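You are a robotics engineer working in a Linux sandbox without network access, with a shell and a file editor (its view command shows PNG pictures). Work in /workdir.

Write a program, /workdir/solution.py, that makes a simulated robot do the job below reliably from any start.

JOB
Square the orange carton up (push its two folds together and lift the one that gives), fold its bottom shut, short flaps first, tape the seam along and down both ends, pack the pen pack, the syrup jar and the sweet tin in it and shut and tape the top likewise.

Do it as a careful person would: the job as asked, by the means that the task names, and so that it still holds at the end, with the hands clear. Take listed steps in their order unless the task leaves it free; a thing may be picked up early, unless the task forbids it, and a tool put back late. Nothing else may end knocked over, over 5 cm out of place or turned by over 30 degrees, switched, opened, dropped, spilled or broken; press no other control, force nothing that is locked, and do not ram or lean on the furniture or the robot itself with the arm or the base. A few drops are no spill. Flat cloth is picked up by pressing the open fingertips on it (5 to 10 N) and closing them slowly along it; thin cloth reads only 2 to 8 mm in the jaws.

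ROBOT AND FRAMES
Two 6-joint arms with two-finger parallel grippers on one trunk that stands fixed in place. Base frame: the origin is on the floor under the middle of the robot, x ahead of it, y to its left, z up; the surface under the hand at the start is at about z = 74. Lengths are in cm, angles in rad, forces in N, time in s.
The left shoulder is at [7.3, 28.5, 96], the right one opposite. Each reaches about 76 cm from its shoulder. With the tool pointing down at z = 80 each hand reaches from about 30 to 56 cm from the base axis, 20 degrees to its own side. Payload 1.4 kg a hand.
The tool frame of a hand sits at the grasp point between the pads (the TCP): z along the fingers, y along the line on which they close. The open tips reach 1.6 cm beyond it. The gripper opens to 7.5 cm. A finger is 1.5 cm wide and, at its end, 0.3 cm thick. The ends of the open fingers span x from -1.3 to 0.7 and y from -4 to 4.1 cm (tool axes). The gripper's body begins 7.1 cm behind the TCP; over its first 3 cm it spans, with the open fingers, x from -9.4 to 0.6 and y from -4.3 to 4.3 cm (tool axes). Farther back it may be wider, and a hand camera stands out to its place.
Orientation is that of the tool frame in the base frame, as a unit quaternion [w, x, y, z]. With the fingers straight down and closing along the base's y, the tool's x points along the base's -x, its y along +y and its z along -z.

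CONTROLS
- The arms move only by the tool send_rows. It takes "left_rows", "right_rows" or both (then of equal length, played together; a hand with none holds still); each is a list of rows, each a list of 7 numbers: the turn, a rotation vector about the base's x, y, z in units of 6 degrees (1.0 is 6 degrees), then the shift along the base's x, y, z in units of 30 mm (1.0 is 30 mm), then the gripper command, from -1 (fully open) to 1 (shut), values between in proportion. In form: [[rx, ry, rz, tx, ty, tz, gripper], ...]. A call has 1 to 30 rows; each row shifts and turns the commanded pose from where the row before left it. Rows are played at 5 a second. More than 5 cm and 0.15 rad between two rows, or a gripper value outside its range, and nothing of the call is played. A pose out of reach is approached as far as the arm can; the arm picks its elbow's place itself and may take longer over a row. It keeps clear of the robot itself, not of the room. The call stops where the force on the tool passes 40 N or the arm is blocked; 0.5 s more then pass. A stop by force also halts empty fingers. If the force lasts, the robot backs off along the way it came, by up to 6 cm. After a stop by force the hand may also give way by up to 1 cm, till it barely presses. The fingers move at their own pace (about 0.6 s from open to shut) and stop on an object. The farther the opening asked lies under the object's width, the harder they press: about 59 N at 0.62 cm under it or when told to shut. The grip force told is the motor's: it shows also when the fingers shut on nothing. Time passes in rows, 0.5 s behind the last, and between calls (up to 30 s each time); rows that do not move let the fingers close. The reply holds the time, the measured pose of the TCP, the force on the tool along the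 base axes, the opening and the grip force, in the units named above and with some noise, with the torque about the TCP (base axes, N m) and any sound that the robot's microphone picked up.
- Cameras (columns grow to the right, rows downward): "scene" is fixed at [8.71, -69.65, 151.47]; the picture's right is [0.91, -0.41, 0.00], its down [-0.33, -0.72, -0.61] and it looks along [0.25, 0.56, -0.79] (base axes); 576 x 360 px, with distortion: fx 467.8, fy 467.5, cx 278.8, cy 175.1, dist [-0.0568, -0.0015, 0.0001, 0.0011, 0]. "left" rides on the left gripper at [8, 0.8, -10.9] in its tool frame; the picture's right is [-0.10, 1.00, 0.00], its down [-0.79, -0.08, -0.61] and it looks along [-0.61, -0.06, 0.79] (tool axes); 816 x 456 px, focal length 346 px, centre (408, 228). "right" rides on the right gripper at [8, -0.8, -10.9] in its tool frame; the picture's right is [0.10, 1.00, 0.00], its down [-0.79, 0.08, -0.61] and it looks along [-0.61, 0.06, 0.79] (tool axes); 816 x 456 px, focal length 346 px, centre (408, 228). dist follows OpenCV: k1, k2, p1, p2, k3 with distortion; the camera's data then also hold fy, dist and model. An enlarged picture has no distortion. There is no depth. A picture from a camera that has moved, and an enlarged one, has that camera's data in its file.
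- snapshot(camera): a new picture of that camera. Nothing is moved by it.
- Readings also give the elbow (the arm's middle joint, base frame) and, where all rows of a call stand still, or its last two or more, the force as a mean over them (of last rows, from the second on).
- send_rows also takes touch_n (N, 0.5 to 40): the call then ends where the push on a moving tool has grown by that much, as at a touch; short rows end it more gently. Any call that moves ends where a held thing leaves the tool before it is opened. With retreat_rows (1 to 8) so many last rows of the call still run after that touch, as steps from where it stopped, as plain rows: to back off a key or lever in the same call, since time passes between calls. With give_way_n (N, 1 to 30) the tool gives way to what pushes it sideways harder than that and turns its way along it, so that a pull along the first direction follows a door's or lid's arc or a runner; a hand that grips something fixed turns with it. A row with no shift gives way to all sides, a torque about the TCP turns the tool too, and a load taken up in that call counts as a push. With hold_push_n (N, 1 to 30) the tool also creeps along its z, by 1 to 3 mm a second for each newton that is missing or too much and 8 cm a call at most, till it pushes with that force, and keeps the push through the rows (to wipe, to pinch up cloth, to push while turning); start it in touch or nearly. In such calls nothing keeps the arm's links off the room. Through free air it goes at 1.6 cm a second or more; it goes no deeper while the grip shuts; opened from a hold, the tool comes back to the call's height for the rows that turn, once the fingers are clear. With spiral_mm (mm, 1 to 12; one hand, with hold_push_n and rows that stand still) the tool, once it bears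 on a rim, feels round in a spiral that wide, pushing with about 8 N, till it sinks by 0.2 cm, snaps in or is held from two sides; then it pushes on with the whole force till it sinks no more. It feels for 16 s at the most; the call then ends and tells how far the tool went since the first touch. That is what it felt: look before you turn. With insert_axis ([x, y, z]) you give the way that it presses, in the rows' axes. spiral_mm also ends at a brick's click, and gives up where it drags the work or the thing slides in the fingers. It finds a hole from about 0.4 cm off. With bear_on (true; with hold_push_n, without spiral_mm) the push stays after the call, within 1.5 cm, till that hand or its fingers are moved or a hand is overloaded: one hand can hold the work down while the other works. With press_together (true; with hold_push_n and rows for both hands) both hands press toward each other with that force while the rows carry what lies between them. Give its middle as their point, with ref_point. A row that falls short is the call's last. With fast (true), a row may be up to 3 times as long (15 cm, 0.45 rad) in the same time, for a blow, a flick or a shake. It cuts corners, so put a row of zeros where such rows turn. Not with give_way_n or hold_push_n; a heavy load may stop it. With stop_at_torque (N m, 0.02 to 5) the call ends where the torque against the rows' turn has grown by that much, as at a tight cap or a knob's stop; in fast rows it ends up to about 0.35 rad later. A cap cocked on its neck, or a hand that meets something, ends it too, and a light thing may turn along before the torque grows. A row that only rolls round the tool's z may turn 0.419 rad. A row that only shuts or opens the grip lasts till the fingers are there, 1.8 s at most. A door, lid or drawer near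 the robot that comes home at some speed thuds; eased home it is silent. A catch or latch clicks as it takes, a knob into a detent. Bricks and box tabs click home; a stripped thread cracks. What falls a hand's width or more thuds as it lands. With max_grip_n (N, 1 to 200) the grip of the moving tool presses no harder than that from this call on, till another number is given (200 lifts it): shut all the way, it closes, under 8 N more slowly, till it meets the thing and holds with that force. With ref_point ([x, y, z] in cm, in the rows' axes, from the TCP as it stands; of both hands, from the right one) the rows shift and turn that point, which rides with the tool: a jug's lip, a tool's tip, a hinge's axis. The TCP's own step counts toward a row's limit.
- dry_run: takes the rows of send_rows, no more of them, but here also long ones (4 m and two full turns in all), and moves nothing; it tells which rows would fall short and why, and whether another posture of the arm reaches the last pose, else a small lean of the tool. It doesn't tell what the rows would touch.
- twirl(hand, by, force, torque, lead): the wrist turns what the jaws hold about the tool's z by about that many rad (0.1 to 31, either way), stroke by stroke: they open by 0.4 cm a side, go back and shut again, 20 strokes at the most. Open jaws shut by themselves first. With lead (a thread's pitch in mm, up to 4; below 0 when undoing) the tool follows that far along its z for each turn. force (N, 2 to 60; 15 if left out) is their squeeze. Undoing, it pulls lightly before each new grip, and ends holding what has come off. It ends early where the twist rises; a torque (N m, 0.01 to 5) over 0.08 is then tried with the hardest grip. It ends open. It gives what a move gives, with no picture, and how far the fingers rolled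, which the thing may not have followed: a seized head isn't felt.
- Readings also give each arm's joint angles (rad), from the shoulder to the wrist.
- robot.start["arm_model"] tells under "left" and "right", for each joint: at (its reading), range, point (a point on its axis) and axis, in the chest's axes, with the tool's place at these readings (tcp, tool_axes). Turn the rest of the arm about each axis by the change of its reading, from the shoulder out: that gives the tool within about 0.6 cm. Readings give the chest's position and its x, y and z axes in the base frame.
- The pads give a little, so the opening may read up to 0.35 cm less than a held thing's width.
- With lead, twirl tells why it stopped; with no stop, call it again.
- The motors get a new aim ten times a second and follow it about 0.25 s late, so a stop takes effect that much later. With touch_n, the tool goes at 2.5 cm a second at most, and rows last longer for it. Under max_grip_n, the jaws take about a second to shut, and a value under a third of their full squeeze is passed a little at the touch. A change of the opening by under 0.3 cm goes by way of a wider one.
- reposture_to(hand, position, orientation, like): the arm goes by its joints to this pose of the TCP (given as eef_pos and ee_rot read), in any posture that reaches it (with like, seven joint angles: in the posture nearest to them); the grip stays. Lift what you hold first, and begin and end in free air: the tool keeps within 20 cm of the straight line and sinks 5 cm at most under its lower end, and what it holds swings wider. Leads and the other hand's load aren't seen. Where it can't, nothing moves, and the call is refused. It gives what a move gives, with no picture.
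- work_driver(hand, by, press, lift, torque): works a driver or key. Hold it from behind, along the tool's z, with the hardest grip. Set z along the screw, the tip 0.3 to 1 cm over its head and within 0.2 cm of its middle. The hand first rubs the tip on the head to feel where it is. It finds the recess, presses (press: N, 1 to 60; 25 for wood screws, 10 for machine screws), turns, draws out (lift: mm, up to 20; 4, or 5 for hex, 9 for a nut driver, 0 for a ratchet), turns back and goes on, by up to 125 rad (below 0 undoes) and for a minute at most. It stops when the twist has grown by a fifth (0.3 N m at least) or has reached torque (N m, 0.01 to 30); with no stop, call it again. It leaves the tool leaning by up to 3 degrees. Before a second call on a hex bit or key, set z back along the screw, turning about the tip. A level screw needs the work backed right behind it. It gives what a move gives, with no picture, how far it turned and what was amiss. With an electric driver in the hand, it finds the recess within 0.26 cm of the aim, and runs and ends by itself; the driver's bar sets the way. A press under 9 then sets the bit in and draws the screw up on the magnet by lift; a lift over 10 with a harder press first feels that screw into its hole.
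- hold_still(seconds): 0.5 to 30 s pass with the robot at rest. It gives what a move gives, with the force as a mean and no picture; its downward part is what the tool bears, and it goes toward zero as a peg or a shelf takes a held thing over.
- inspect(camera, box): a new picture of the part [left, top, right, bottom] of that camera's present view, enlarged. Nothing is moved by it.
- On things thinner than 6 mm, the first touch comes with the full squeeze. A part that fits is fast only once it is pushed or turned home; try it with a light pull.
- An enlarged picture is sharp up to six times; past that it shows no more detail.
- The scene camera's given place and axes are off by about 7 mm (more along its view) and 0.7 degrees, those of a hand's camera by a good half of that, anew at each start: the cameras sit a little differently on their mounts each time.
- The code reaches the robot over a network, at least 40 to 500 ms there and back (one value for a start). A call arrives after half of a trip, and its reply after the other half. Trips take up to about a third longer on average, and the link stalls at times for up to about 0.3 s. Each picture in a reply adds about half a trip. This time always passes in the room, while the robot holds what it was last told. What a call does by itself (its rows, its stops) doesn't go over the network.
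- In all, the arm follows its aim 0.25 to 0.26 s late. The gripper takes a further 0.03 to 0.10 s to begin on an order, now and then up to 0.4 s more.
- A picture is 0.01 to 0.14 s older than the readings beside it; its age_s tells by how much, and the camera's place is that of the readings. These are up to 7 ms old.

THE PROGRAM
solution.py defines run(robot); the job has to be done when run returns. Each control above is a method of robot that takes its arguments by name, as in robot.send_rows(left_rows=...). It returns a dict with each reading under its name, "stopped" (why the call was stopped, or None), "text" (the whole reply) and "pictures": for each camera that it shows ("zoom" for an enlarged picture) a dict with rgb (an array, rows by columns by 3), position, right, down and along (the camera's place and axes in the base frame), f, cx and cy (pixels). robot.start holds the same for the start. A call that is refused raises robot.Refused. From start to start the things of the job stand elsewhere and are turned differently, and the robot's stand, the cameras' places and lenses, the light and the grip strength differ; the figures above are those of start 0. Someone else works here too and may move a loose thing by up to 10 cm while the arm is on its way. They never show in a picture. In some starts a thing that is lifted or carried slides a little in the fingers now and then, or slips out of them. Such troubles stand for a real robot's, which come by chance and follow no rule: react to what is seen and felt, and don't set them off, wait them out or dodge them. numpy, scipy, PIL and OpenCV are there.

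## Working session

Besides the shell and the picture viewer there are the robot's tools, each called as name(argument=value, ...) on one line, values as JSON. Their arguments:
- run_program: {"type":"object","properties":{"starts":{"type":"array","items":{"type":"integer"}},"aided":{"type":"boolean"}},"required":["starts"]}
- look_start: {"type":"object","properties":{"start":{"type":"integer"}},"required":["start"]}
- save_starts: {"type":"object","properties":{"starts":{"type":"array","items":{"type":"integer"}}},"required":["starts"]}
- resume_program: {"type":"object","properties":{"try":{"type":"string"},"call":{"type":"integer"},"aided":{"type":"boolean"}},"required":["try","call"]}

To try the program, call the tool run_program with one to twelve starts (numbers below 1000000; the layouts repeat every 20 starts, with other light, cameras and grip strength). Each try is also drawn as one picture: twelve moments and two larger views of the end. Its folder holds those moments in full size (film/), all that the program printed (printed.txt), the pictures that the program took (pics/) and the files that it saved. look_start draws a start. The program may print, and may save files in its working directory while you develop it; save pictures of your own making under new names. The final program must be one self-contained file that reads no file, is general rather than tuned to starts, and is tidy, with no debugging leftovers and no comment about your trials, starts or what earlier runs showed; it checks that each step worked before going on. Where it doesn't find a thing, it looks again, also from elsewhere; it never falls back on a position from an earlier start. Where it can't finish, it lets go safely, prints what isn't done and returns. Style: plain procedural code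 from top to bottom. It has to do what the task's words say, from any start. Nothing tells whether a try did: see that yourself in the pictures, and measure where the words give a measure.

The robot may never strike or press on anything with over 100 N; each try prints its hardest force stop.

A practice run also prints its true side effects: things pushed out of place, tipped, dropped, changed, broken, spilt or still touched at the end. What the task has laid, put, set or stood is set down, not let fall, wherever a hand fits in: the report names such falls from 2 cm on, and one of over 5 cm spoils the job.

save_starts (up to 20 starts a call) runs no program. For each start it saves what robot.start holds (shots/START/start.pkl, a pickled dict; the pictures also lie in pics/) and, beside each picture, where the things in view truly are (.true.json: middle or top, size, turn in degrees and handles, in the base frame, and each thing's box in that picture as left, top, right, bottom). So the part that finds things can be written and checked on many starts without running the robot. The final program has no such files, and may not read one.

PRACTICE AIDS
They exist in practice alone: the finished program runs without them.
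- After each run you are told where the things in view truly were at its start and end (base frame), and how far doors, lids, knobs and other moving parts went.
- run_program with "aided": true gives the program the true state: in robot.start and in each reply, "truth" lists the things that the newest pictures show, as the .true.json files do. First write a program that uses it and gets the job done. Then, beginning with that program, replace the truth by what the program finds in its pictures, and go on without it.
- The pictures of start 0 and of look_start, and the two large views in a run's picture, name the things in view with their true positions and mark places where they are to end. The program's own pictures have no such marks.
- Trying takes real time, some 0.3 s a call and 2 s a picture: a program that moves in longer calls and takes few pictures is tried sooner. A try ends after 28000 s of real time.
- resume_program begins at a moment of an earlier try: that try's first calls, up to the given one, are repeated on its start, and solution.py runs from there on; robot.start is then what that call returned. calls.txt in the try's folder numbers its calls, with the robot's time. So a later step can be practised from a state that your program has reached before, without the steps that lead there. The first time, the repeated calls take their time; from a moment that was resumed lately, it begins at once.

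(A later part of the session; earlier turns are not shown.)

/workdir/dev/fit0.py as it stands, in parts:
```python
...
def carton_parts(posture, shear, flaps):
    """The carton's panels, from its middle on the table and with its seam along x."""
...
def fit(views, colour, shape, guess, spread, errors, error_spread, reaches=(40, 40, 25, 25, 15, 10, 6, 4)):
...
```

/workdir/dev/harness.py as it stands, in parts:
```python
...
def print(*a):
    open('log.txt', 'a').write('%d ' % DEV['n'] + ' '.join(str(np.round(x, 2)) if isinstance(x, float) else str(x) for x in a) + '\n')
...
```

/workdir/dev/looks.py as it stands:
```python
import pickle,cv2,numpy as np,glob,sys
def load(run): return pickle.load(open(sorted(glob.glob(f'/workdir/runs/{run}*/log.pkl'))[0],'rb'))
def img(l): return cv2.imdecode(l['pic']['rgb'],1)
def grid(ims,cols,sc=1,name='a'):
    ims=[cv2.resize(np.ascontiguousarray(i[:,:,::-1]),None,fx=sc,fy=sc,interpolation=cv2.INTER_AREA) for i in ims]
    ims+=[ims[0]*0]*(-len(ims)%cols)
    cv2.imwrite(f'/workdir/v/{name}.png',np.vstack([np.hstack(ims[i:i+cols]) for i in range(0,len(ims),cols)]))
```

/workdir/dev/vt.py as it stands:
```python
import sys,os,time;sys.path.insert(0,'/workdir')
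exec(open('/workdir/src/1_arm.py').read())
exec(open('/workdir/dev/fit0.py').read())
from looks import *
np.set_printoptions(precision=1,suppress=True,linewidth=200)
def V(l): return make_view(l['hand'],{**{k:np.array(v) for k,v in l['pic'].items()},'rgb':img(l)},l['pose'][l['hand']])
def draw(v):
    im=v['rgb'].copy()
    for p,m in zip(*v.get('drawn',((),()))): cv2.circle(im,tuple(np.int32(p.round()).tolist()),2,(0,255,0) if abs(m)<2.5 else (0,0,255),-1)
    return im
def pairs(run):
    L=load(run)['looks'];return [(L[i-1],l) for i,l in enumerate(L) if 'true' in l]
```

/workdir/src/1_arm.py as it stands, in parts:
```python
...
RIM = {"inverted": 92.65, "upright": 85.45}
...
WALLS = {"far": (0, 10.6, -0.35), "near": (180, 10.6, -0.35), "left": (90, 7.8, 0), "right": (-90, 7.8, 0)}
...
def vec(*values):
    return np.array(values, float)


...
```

```bash
cd /workdir; cat > /tmp/a.py <<'E'
from vt import *
ims=[]
for run in sorted(glob.glob('runs/062*')):
    P=pairs(run[5:])
    print(run,[(b['true']['posture'][:3]) for a,b in P])
E
./py /tmp/a.py; cat shots/3/*left*.true.json 2>/dev/null | head -c 1500; ls shots/3 shots/3/pics
```

```text
runs/062_start0 ['fla', 'fla', 'tub', 'inv', 'inv', 'inv', 'inv', 'inv', 'inv', 'inv', 'inv', 'inv', 'inv', 'inv', 'inv']
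runs/062_start12 ['fla', 'fla', 'tub', 'inv', 'inv', 'inv', 'inv', 'inv', 'inv', 'inv', 'inv', 'on ', 'upr', 'upr', 'upr', 'upr', 'upr', 'upr', 'upr', 'upr', 'upr', 'upr', 'upr', 'upr', 'upr']
runs/062_start19 ['fla', 'fla', 'tub', 'inv', 'inv', 'inv', 'inv', 'inv', 'inv', 'inv', 'inv', 'inv', 'inv', 'inv', 'inv', 'inv', 'inv', 'inv', 'inv', 'inv', 'inv', 'inv', 'inv', 'inv']
runs/062_start4 ['fla', 'fla', 'fla', 'tub', 'inv', 'inv', 'inv', 'inv', 'inv', 'inv', 'inv', 'inv', 'inv', 'inv', 'inv', 'on ', 'upr', 'upr', 'upr']
runs/062_start5 ['fla', 'fla', 'fla', 'tub', 'inv', 'inv', 'inv', 'inv', 'inv', 'inv', 'inv', 'inv', 'inv', 'inv', 'inv', 'inv']
runs/062_start6 ['fla', 'fla', 'tub', 'inv', 'inv', 'inv', 'inv', 'inv', 'inv', 'inv', 'inv', 'inv', 'inv', 'inv', 'inv', 'inv', 'inv', 'inv', 'inv', 'inv', 'inv', 'inv', 'inv', 'on ', 'upr', 'upr', 'upr', 'upr', 'upr', 'upr', 'upr', 'upr', 'upr', 'upr', 'upr', 'upr', 'upr', 'upr']
shots/3:
pics
start.pkl

shots/3/pics:
000_left.json
000_left.png
000_left.true.json
000_right.json
000_right.png
000_right.true.json
000_scene.json
000_scene.png
000_scene.true.json
```

```bash
cd /workdir && cat > /tmp/a.py <<'E'
from vt import *
ims=[]
def shape_for(t):
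    p=t['posture']
    return lambda shear,l,r: carton_parts(p,shear,{**dict.fromkeys(WALLS,0),**{w:t[w] for w in WALLS if w in t and p in RIM},'left':l,'right':r})
for run,ks in (('062_start12',(11,12,24)),('062_start6',(24,))):
    P=pairs(run)
    for k in ks:
        a,b=P[k];t=b['true'];vs=[V(a),V(b)]
        g=vec(*t['centre'][:2],t['seam'],t.get('shear',0),t.get('left',0),t.get('right',0))
        s,v,e=fit(vs,'orange',shape_for(t),g,vec(.01,.01,.01,.01,.01,.01),np.zeros((2,6)),vec(3,3,3,.7,.7,.7))
        print(t['posture'],g,round(s,2),e.ravel());ims+=[draw(x) for x in vs]
        T=b['truth'];print({n:(T[n]['centre'][2],T[n].get('now')) for n in T if 'wall' in n or 'flap' in n or 'carton' in n})
grid(ims,2,1)
E
./py /tmp/a.py
```

```text
on end [ 40.4   1.1 -29.    2.6   0.    0. ] 0.82 [-0.3  0.3 -0.   0.2  0.6  0.1  0.6  1.8  0.8  0.3 -0.3 -0.1]
{'orange carton': (84.9, None), 'back wall': (84.8, 92.6), 'back bottom flap': (85.0, 90.1), 'left wall': (74.2, 87.4), 'front bottom flap': (84.7, 90.3), 'left bottom flap': (78.0, 90.4), 'back top flap': (84.8, 0.1), 'front top flap': (84.9, 0.4), 'left top flap': (74.2, 0.0), 'right bottom flap': (91.7, 90.0), 'right wall': (95.5, 87.4), 'right top flap': (95.5, 0.3)}
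upright [ 40.3   1.4 -28.    2.6   1.4   1.5] 0.82 [ 1.4  0.7  4.  -0.1  1.3 -0.3  0.4  1.6  0.8  0.4  0.3 -0.3]
{'orange carton': (79.7, None), 'back wall': (79.7, 92.6), 'back bottom flap': (74.2, 90.1), 'left wall': (79.7, 87.4), 'front bottom flap': (74.2, 90.2), 'left bottom flap': (74.6, 89.9), 'back top flap': (89.1, 1.5), 'front top flap': (89.1, 1.4), 'left top flap': (88.7, 0.1), 'right bottom flap': (74.6, 89.9), 'right wall': (79.7, 87.4), 'right top flap': (88.7, 0.3)}
upright [ 39.6   1.  -28.    2.6  90.2  90.2] 0.67 [-2.6  1.3  1.8 -0.5 -0.4 -0.2  0.3  2.1  1.1  0.2  0.2 -0.3]
{'orange carton': (79.7, None), 'back wall': (79.7, 92.6), 'back bottom flap': (74.2, 90.0), 'left wall': (79.7, 87.4), 'front bottom flap': (74.2, 90.0), 'left bottom flap': (74.5, 89.7), 'back top flap': (85.3, 90.2), 'front top flap': (85.3, 90.2), 'left top flap': (84.9, 90.3), 'right bottom flap': (74.5, 89.7), 'right wall': (79.7, 87.4), 'right top flap': (84.9, 90.7)}
upright [ 39.7   1.1 -29.    2.6   1.5   1.5] 0.9 [-1.4 -0.1  5.9 -0.1  1.6 -0.4 -0.2 -2.1 -0.9  0.7  0.1 -1.4]
{'left bottom flap': (74.6, 89.8), 'front bottom flap': (74.2, 90.0), 'back bottom flap': (74.2, 90.0), 'left wall': (79.7, 87.4), 'back wall': (79.7, 92.6), 'right bottom flap': (74.6, 89.7), 'right wall': (79.7, 87.4), 'left top flap': (88.7, 1.3), 'front top flap': (89.1, 1.5), 'back top flap': (89.1, 1.5), 'right top flap': (88.7, 0.1), 'orange carton': (79.8, None)}
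```

View /workdir/v/a.png

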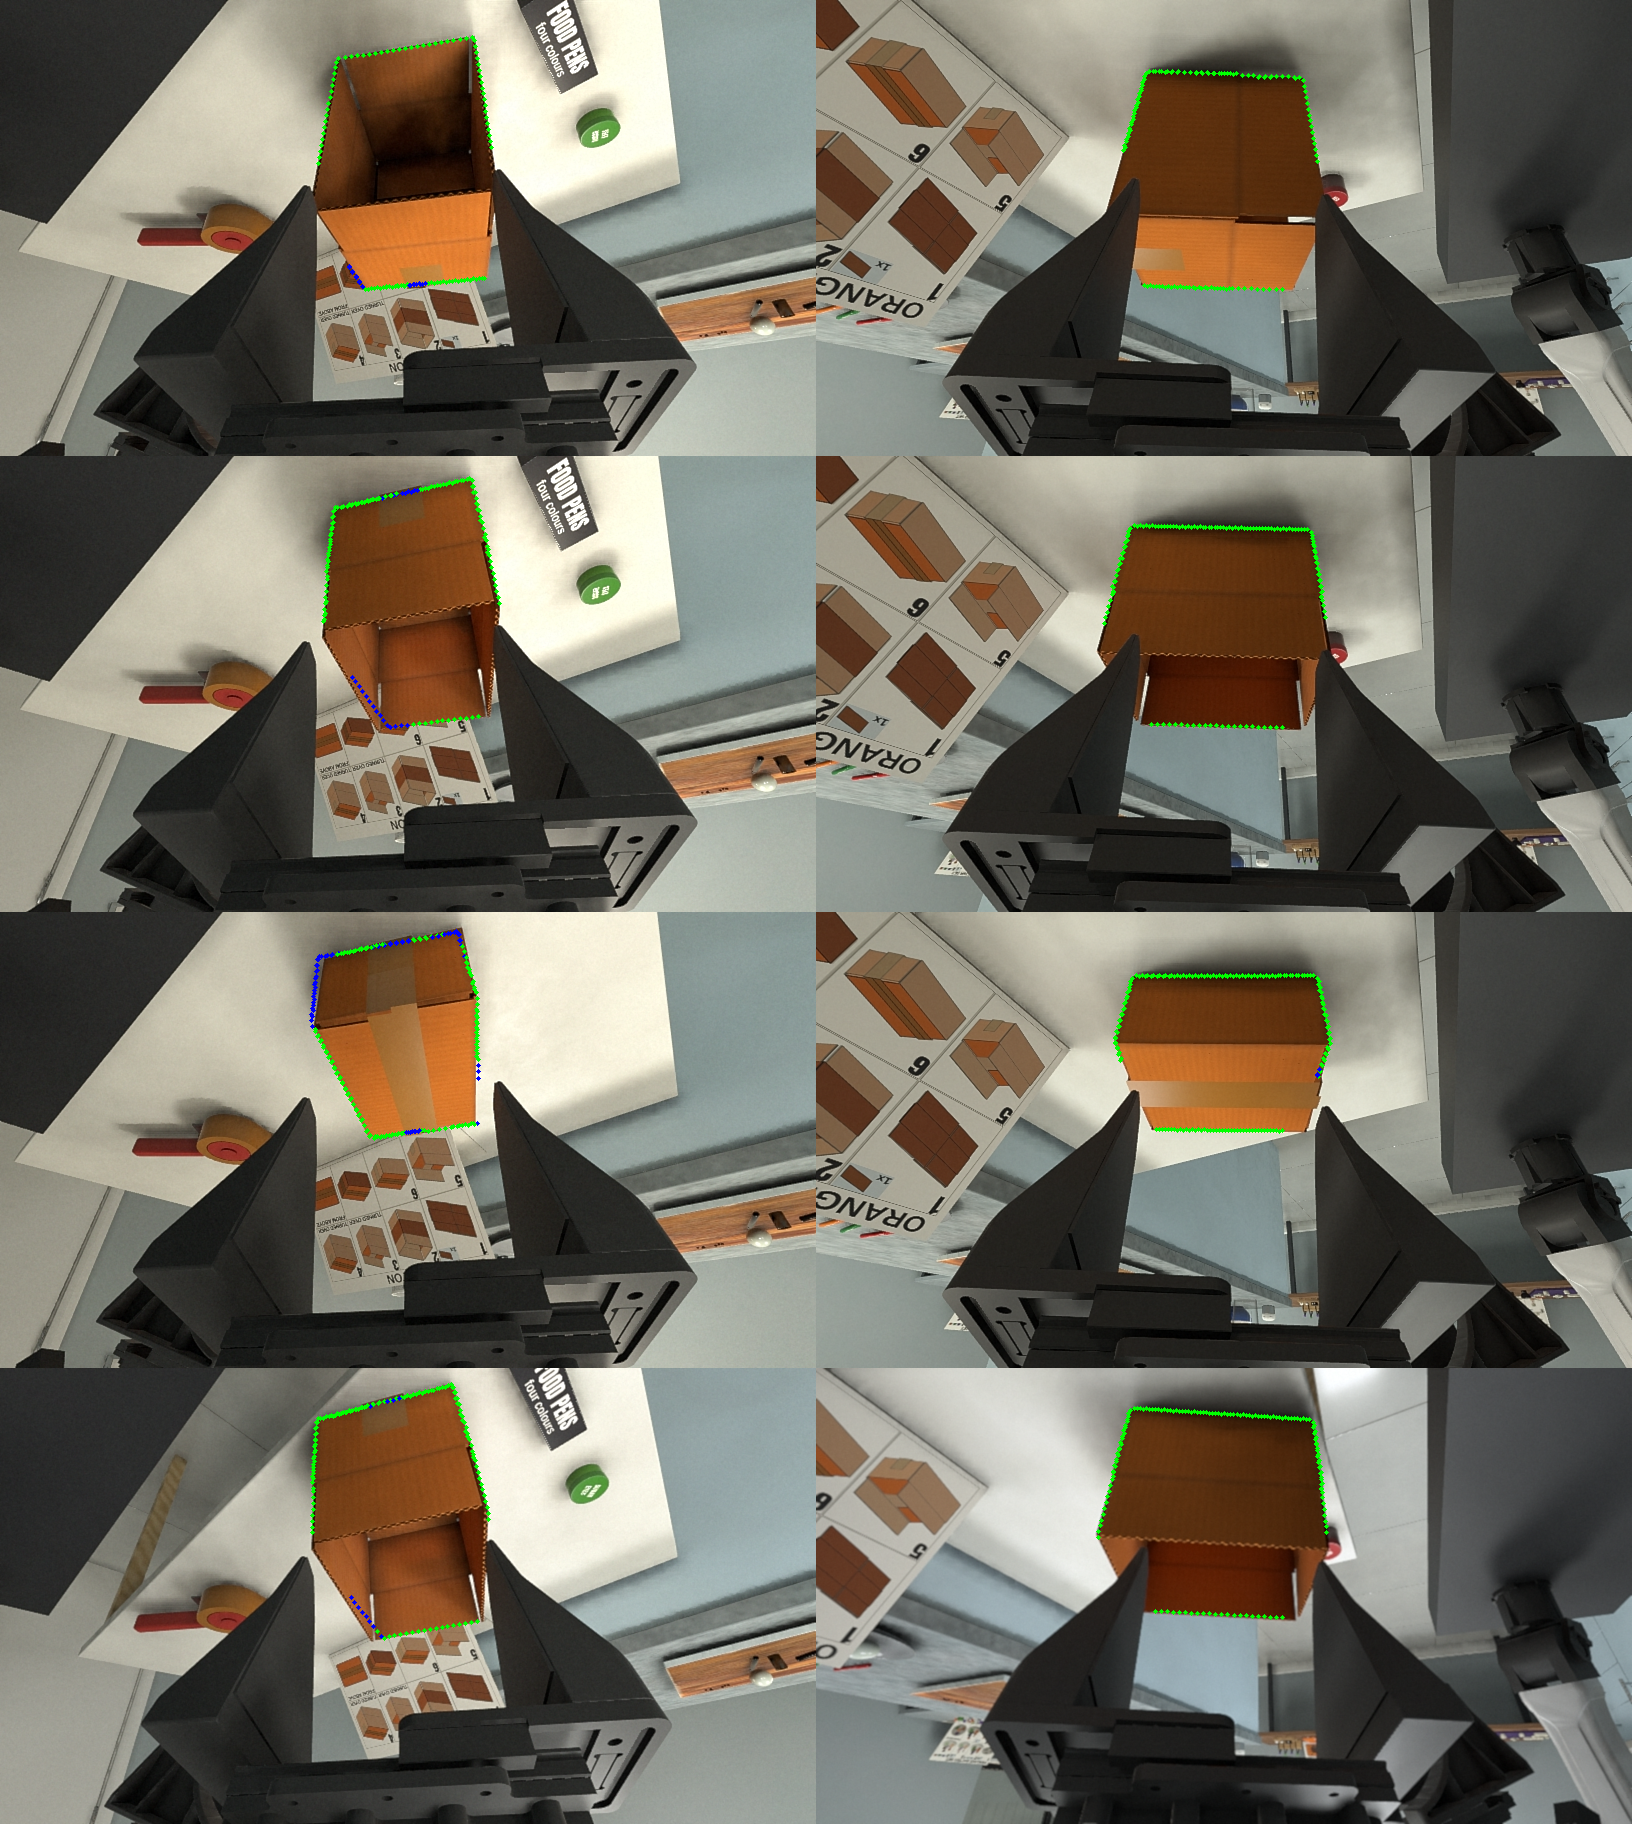

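```bash
cd /workdir && cat > /tmp/a.py <<'E'
from vt import *
ims=[]
L=load('062_start12')['looks']
print([(i,l['kind'],l['hand'][0],l.get('name','')) for i,l in enumerate(L) if l['kind']!='carton'])
for l in L:
    if l['kind']!='carton': ims.append(img(l))
grid(ims[:15],3,0.75)
print(L[1]['truth']['tape gun'])
print([ (n,t.get('size')) for n,t in L[1]['truth'].items() if 'flap' not in n])
E
./py /tmp/a.py
```

```text
[(0, 'survey', 'l', ''), (1, 'survey', 'r', ''), (2, 'survey', 'l', ''), (3, 'survey', 'r', ''), (4, 'survey', 'l', ''), (5, 'survey', 'r', ''), (6, 'close', 'l', 'pen pack'), (7, 'close', 'l', 'syrup jar'), (8, 'close', 'l', 'sweet tin'), (29, 'close', 'r', 'tape gun'), (30, 'close', 'r', 'tape gun'), (31, 'close', 'r', 'tape gun'), (32, 'roller', 'l', ''), (33, 'roller', 'l', ''), (34, 'survey', 'r', ''), (41, 'close', 'l', 'pen pack'), (44, 'close', 'l', 'syrup jar'), (47, 'close', 'l', 'sweet tin'), (64, 'close', 'r', 'tape gun'), (65, 'roller', 'l', ''), (66, 'roller', 'l', ''), (69, 'close', 'r', 'tape gun'), (70, 'roller', 'l', ''), (71, 'roller', 'l', ''), (74, 'close', 'r', 'tape gun'), (75, 'close', 'r', 'tape gun')]
{'name': 'red tape gun', 'centre': [50.9, -60.9, 76.9], 'size': [30.7, 12.5, 5.8], 'yaw': 3.0, 'tilt': 0, 'foot_top_z': [74.0, 79.8], 'handles': [[41.6, -63.1, 76.9]]}
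[('orange carton', [21.0, 11.1, 0.4]), ('pen pack', [13.0, 4.5, 2.2]), ('inside', [19.8, 13.8]), ('syrup jar', [4.8, 4.8, 3.8]), ('sweet tin', [5.2, 5.2, 2.8]), ('back wall', None), ('left wall', None), ('leaflet', [42.0, 19.3, 26.5]), ('tape gun', [30.7, 12.5, 5.8])]
```

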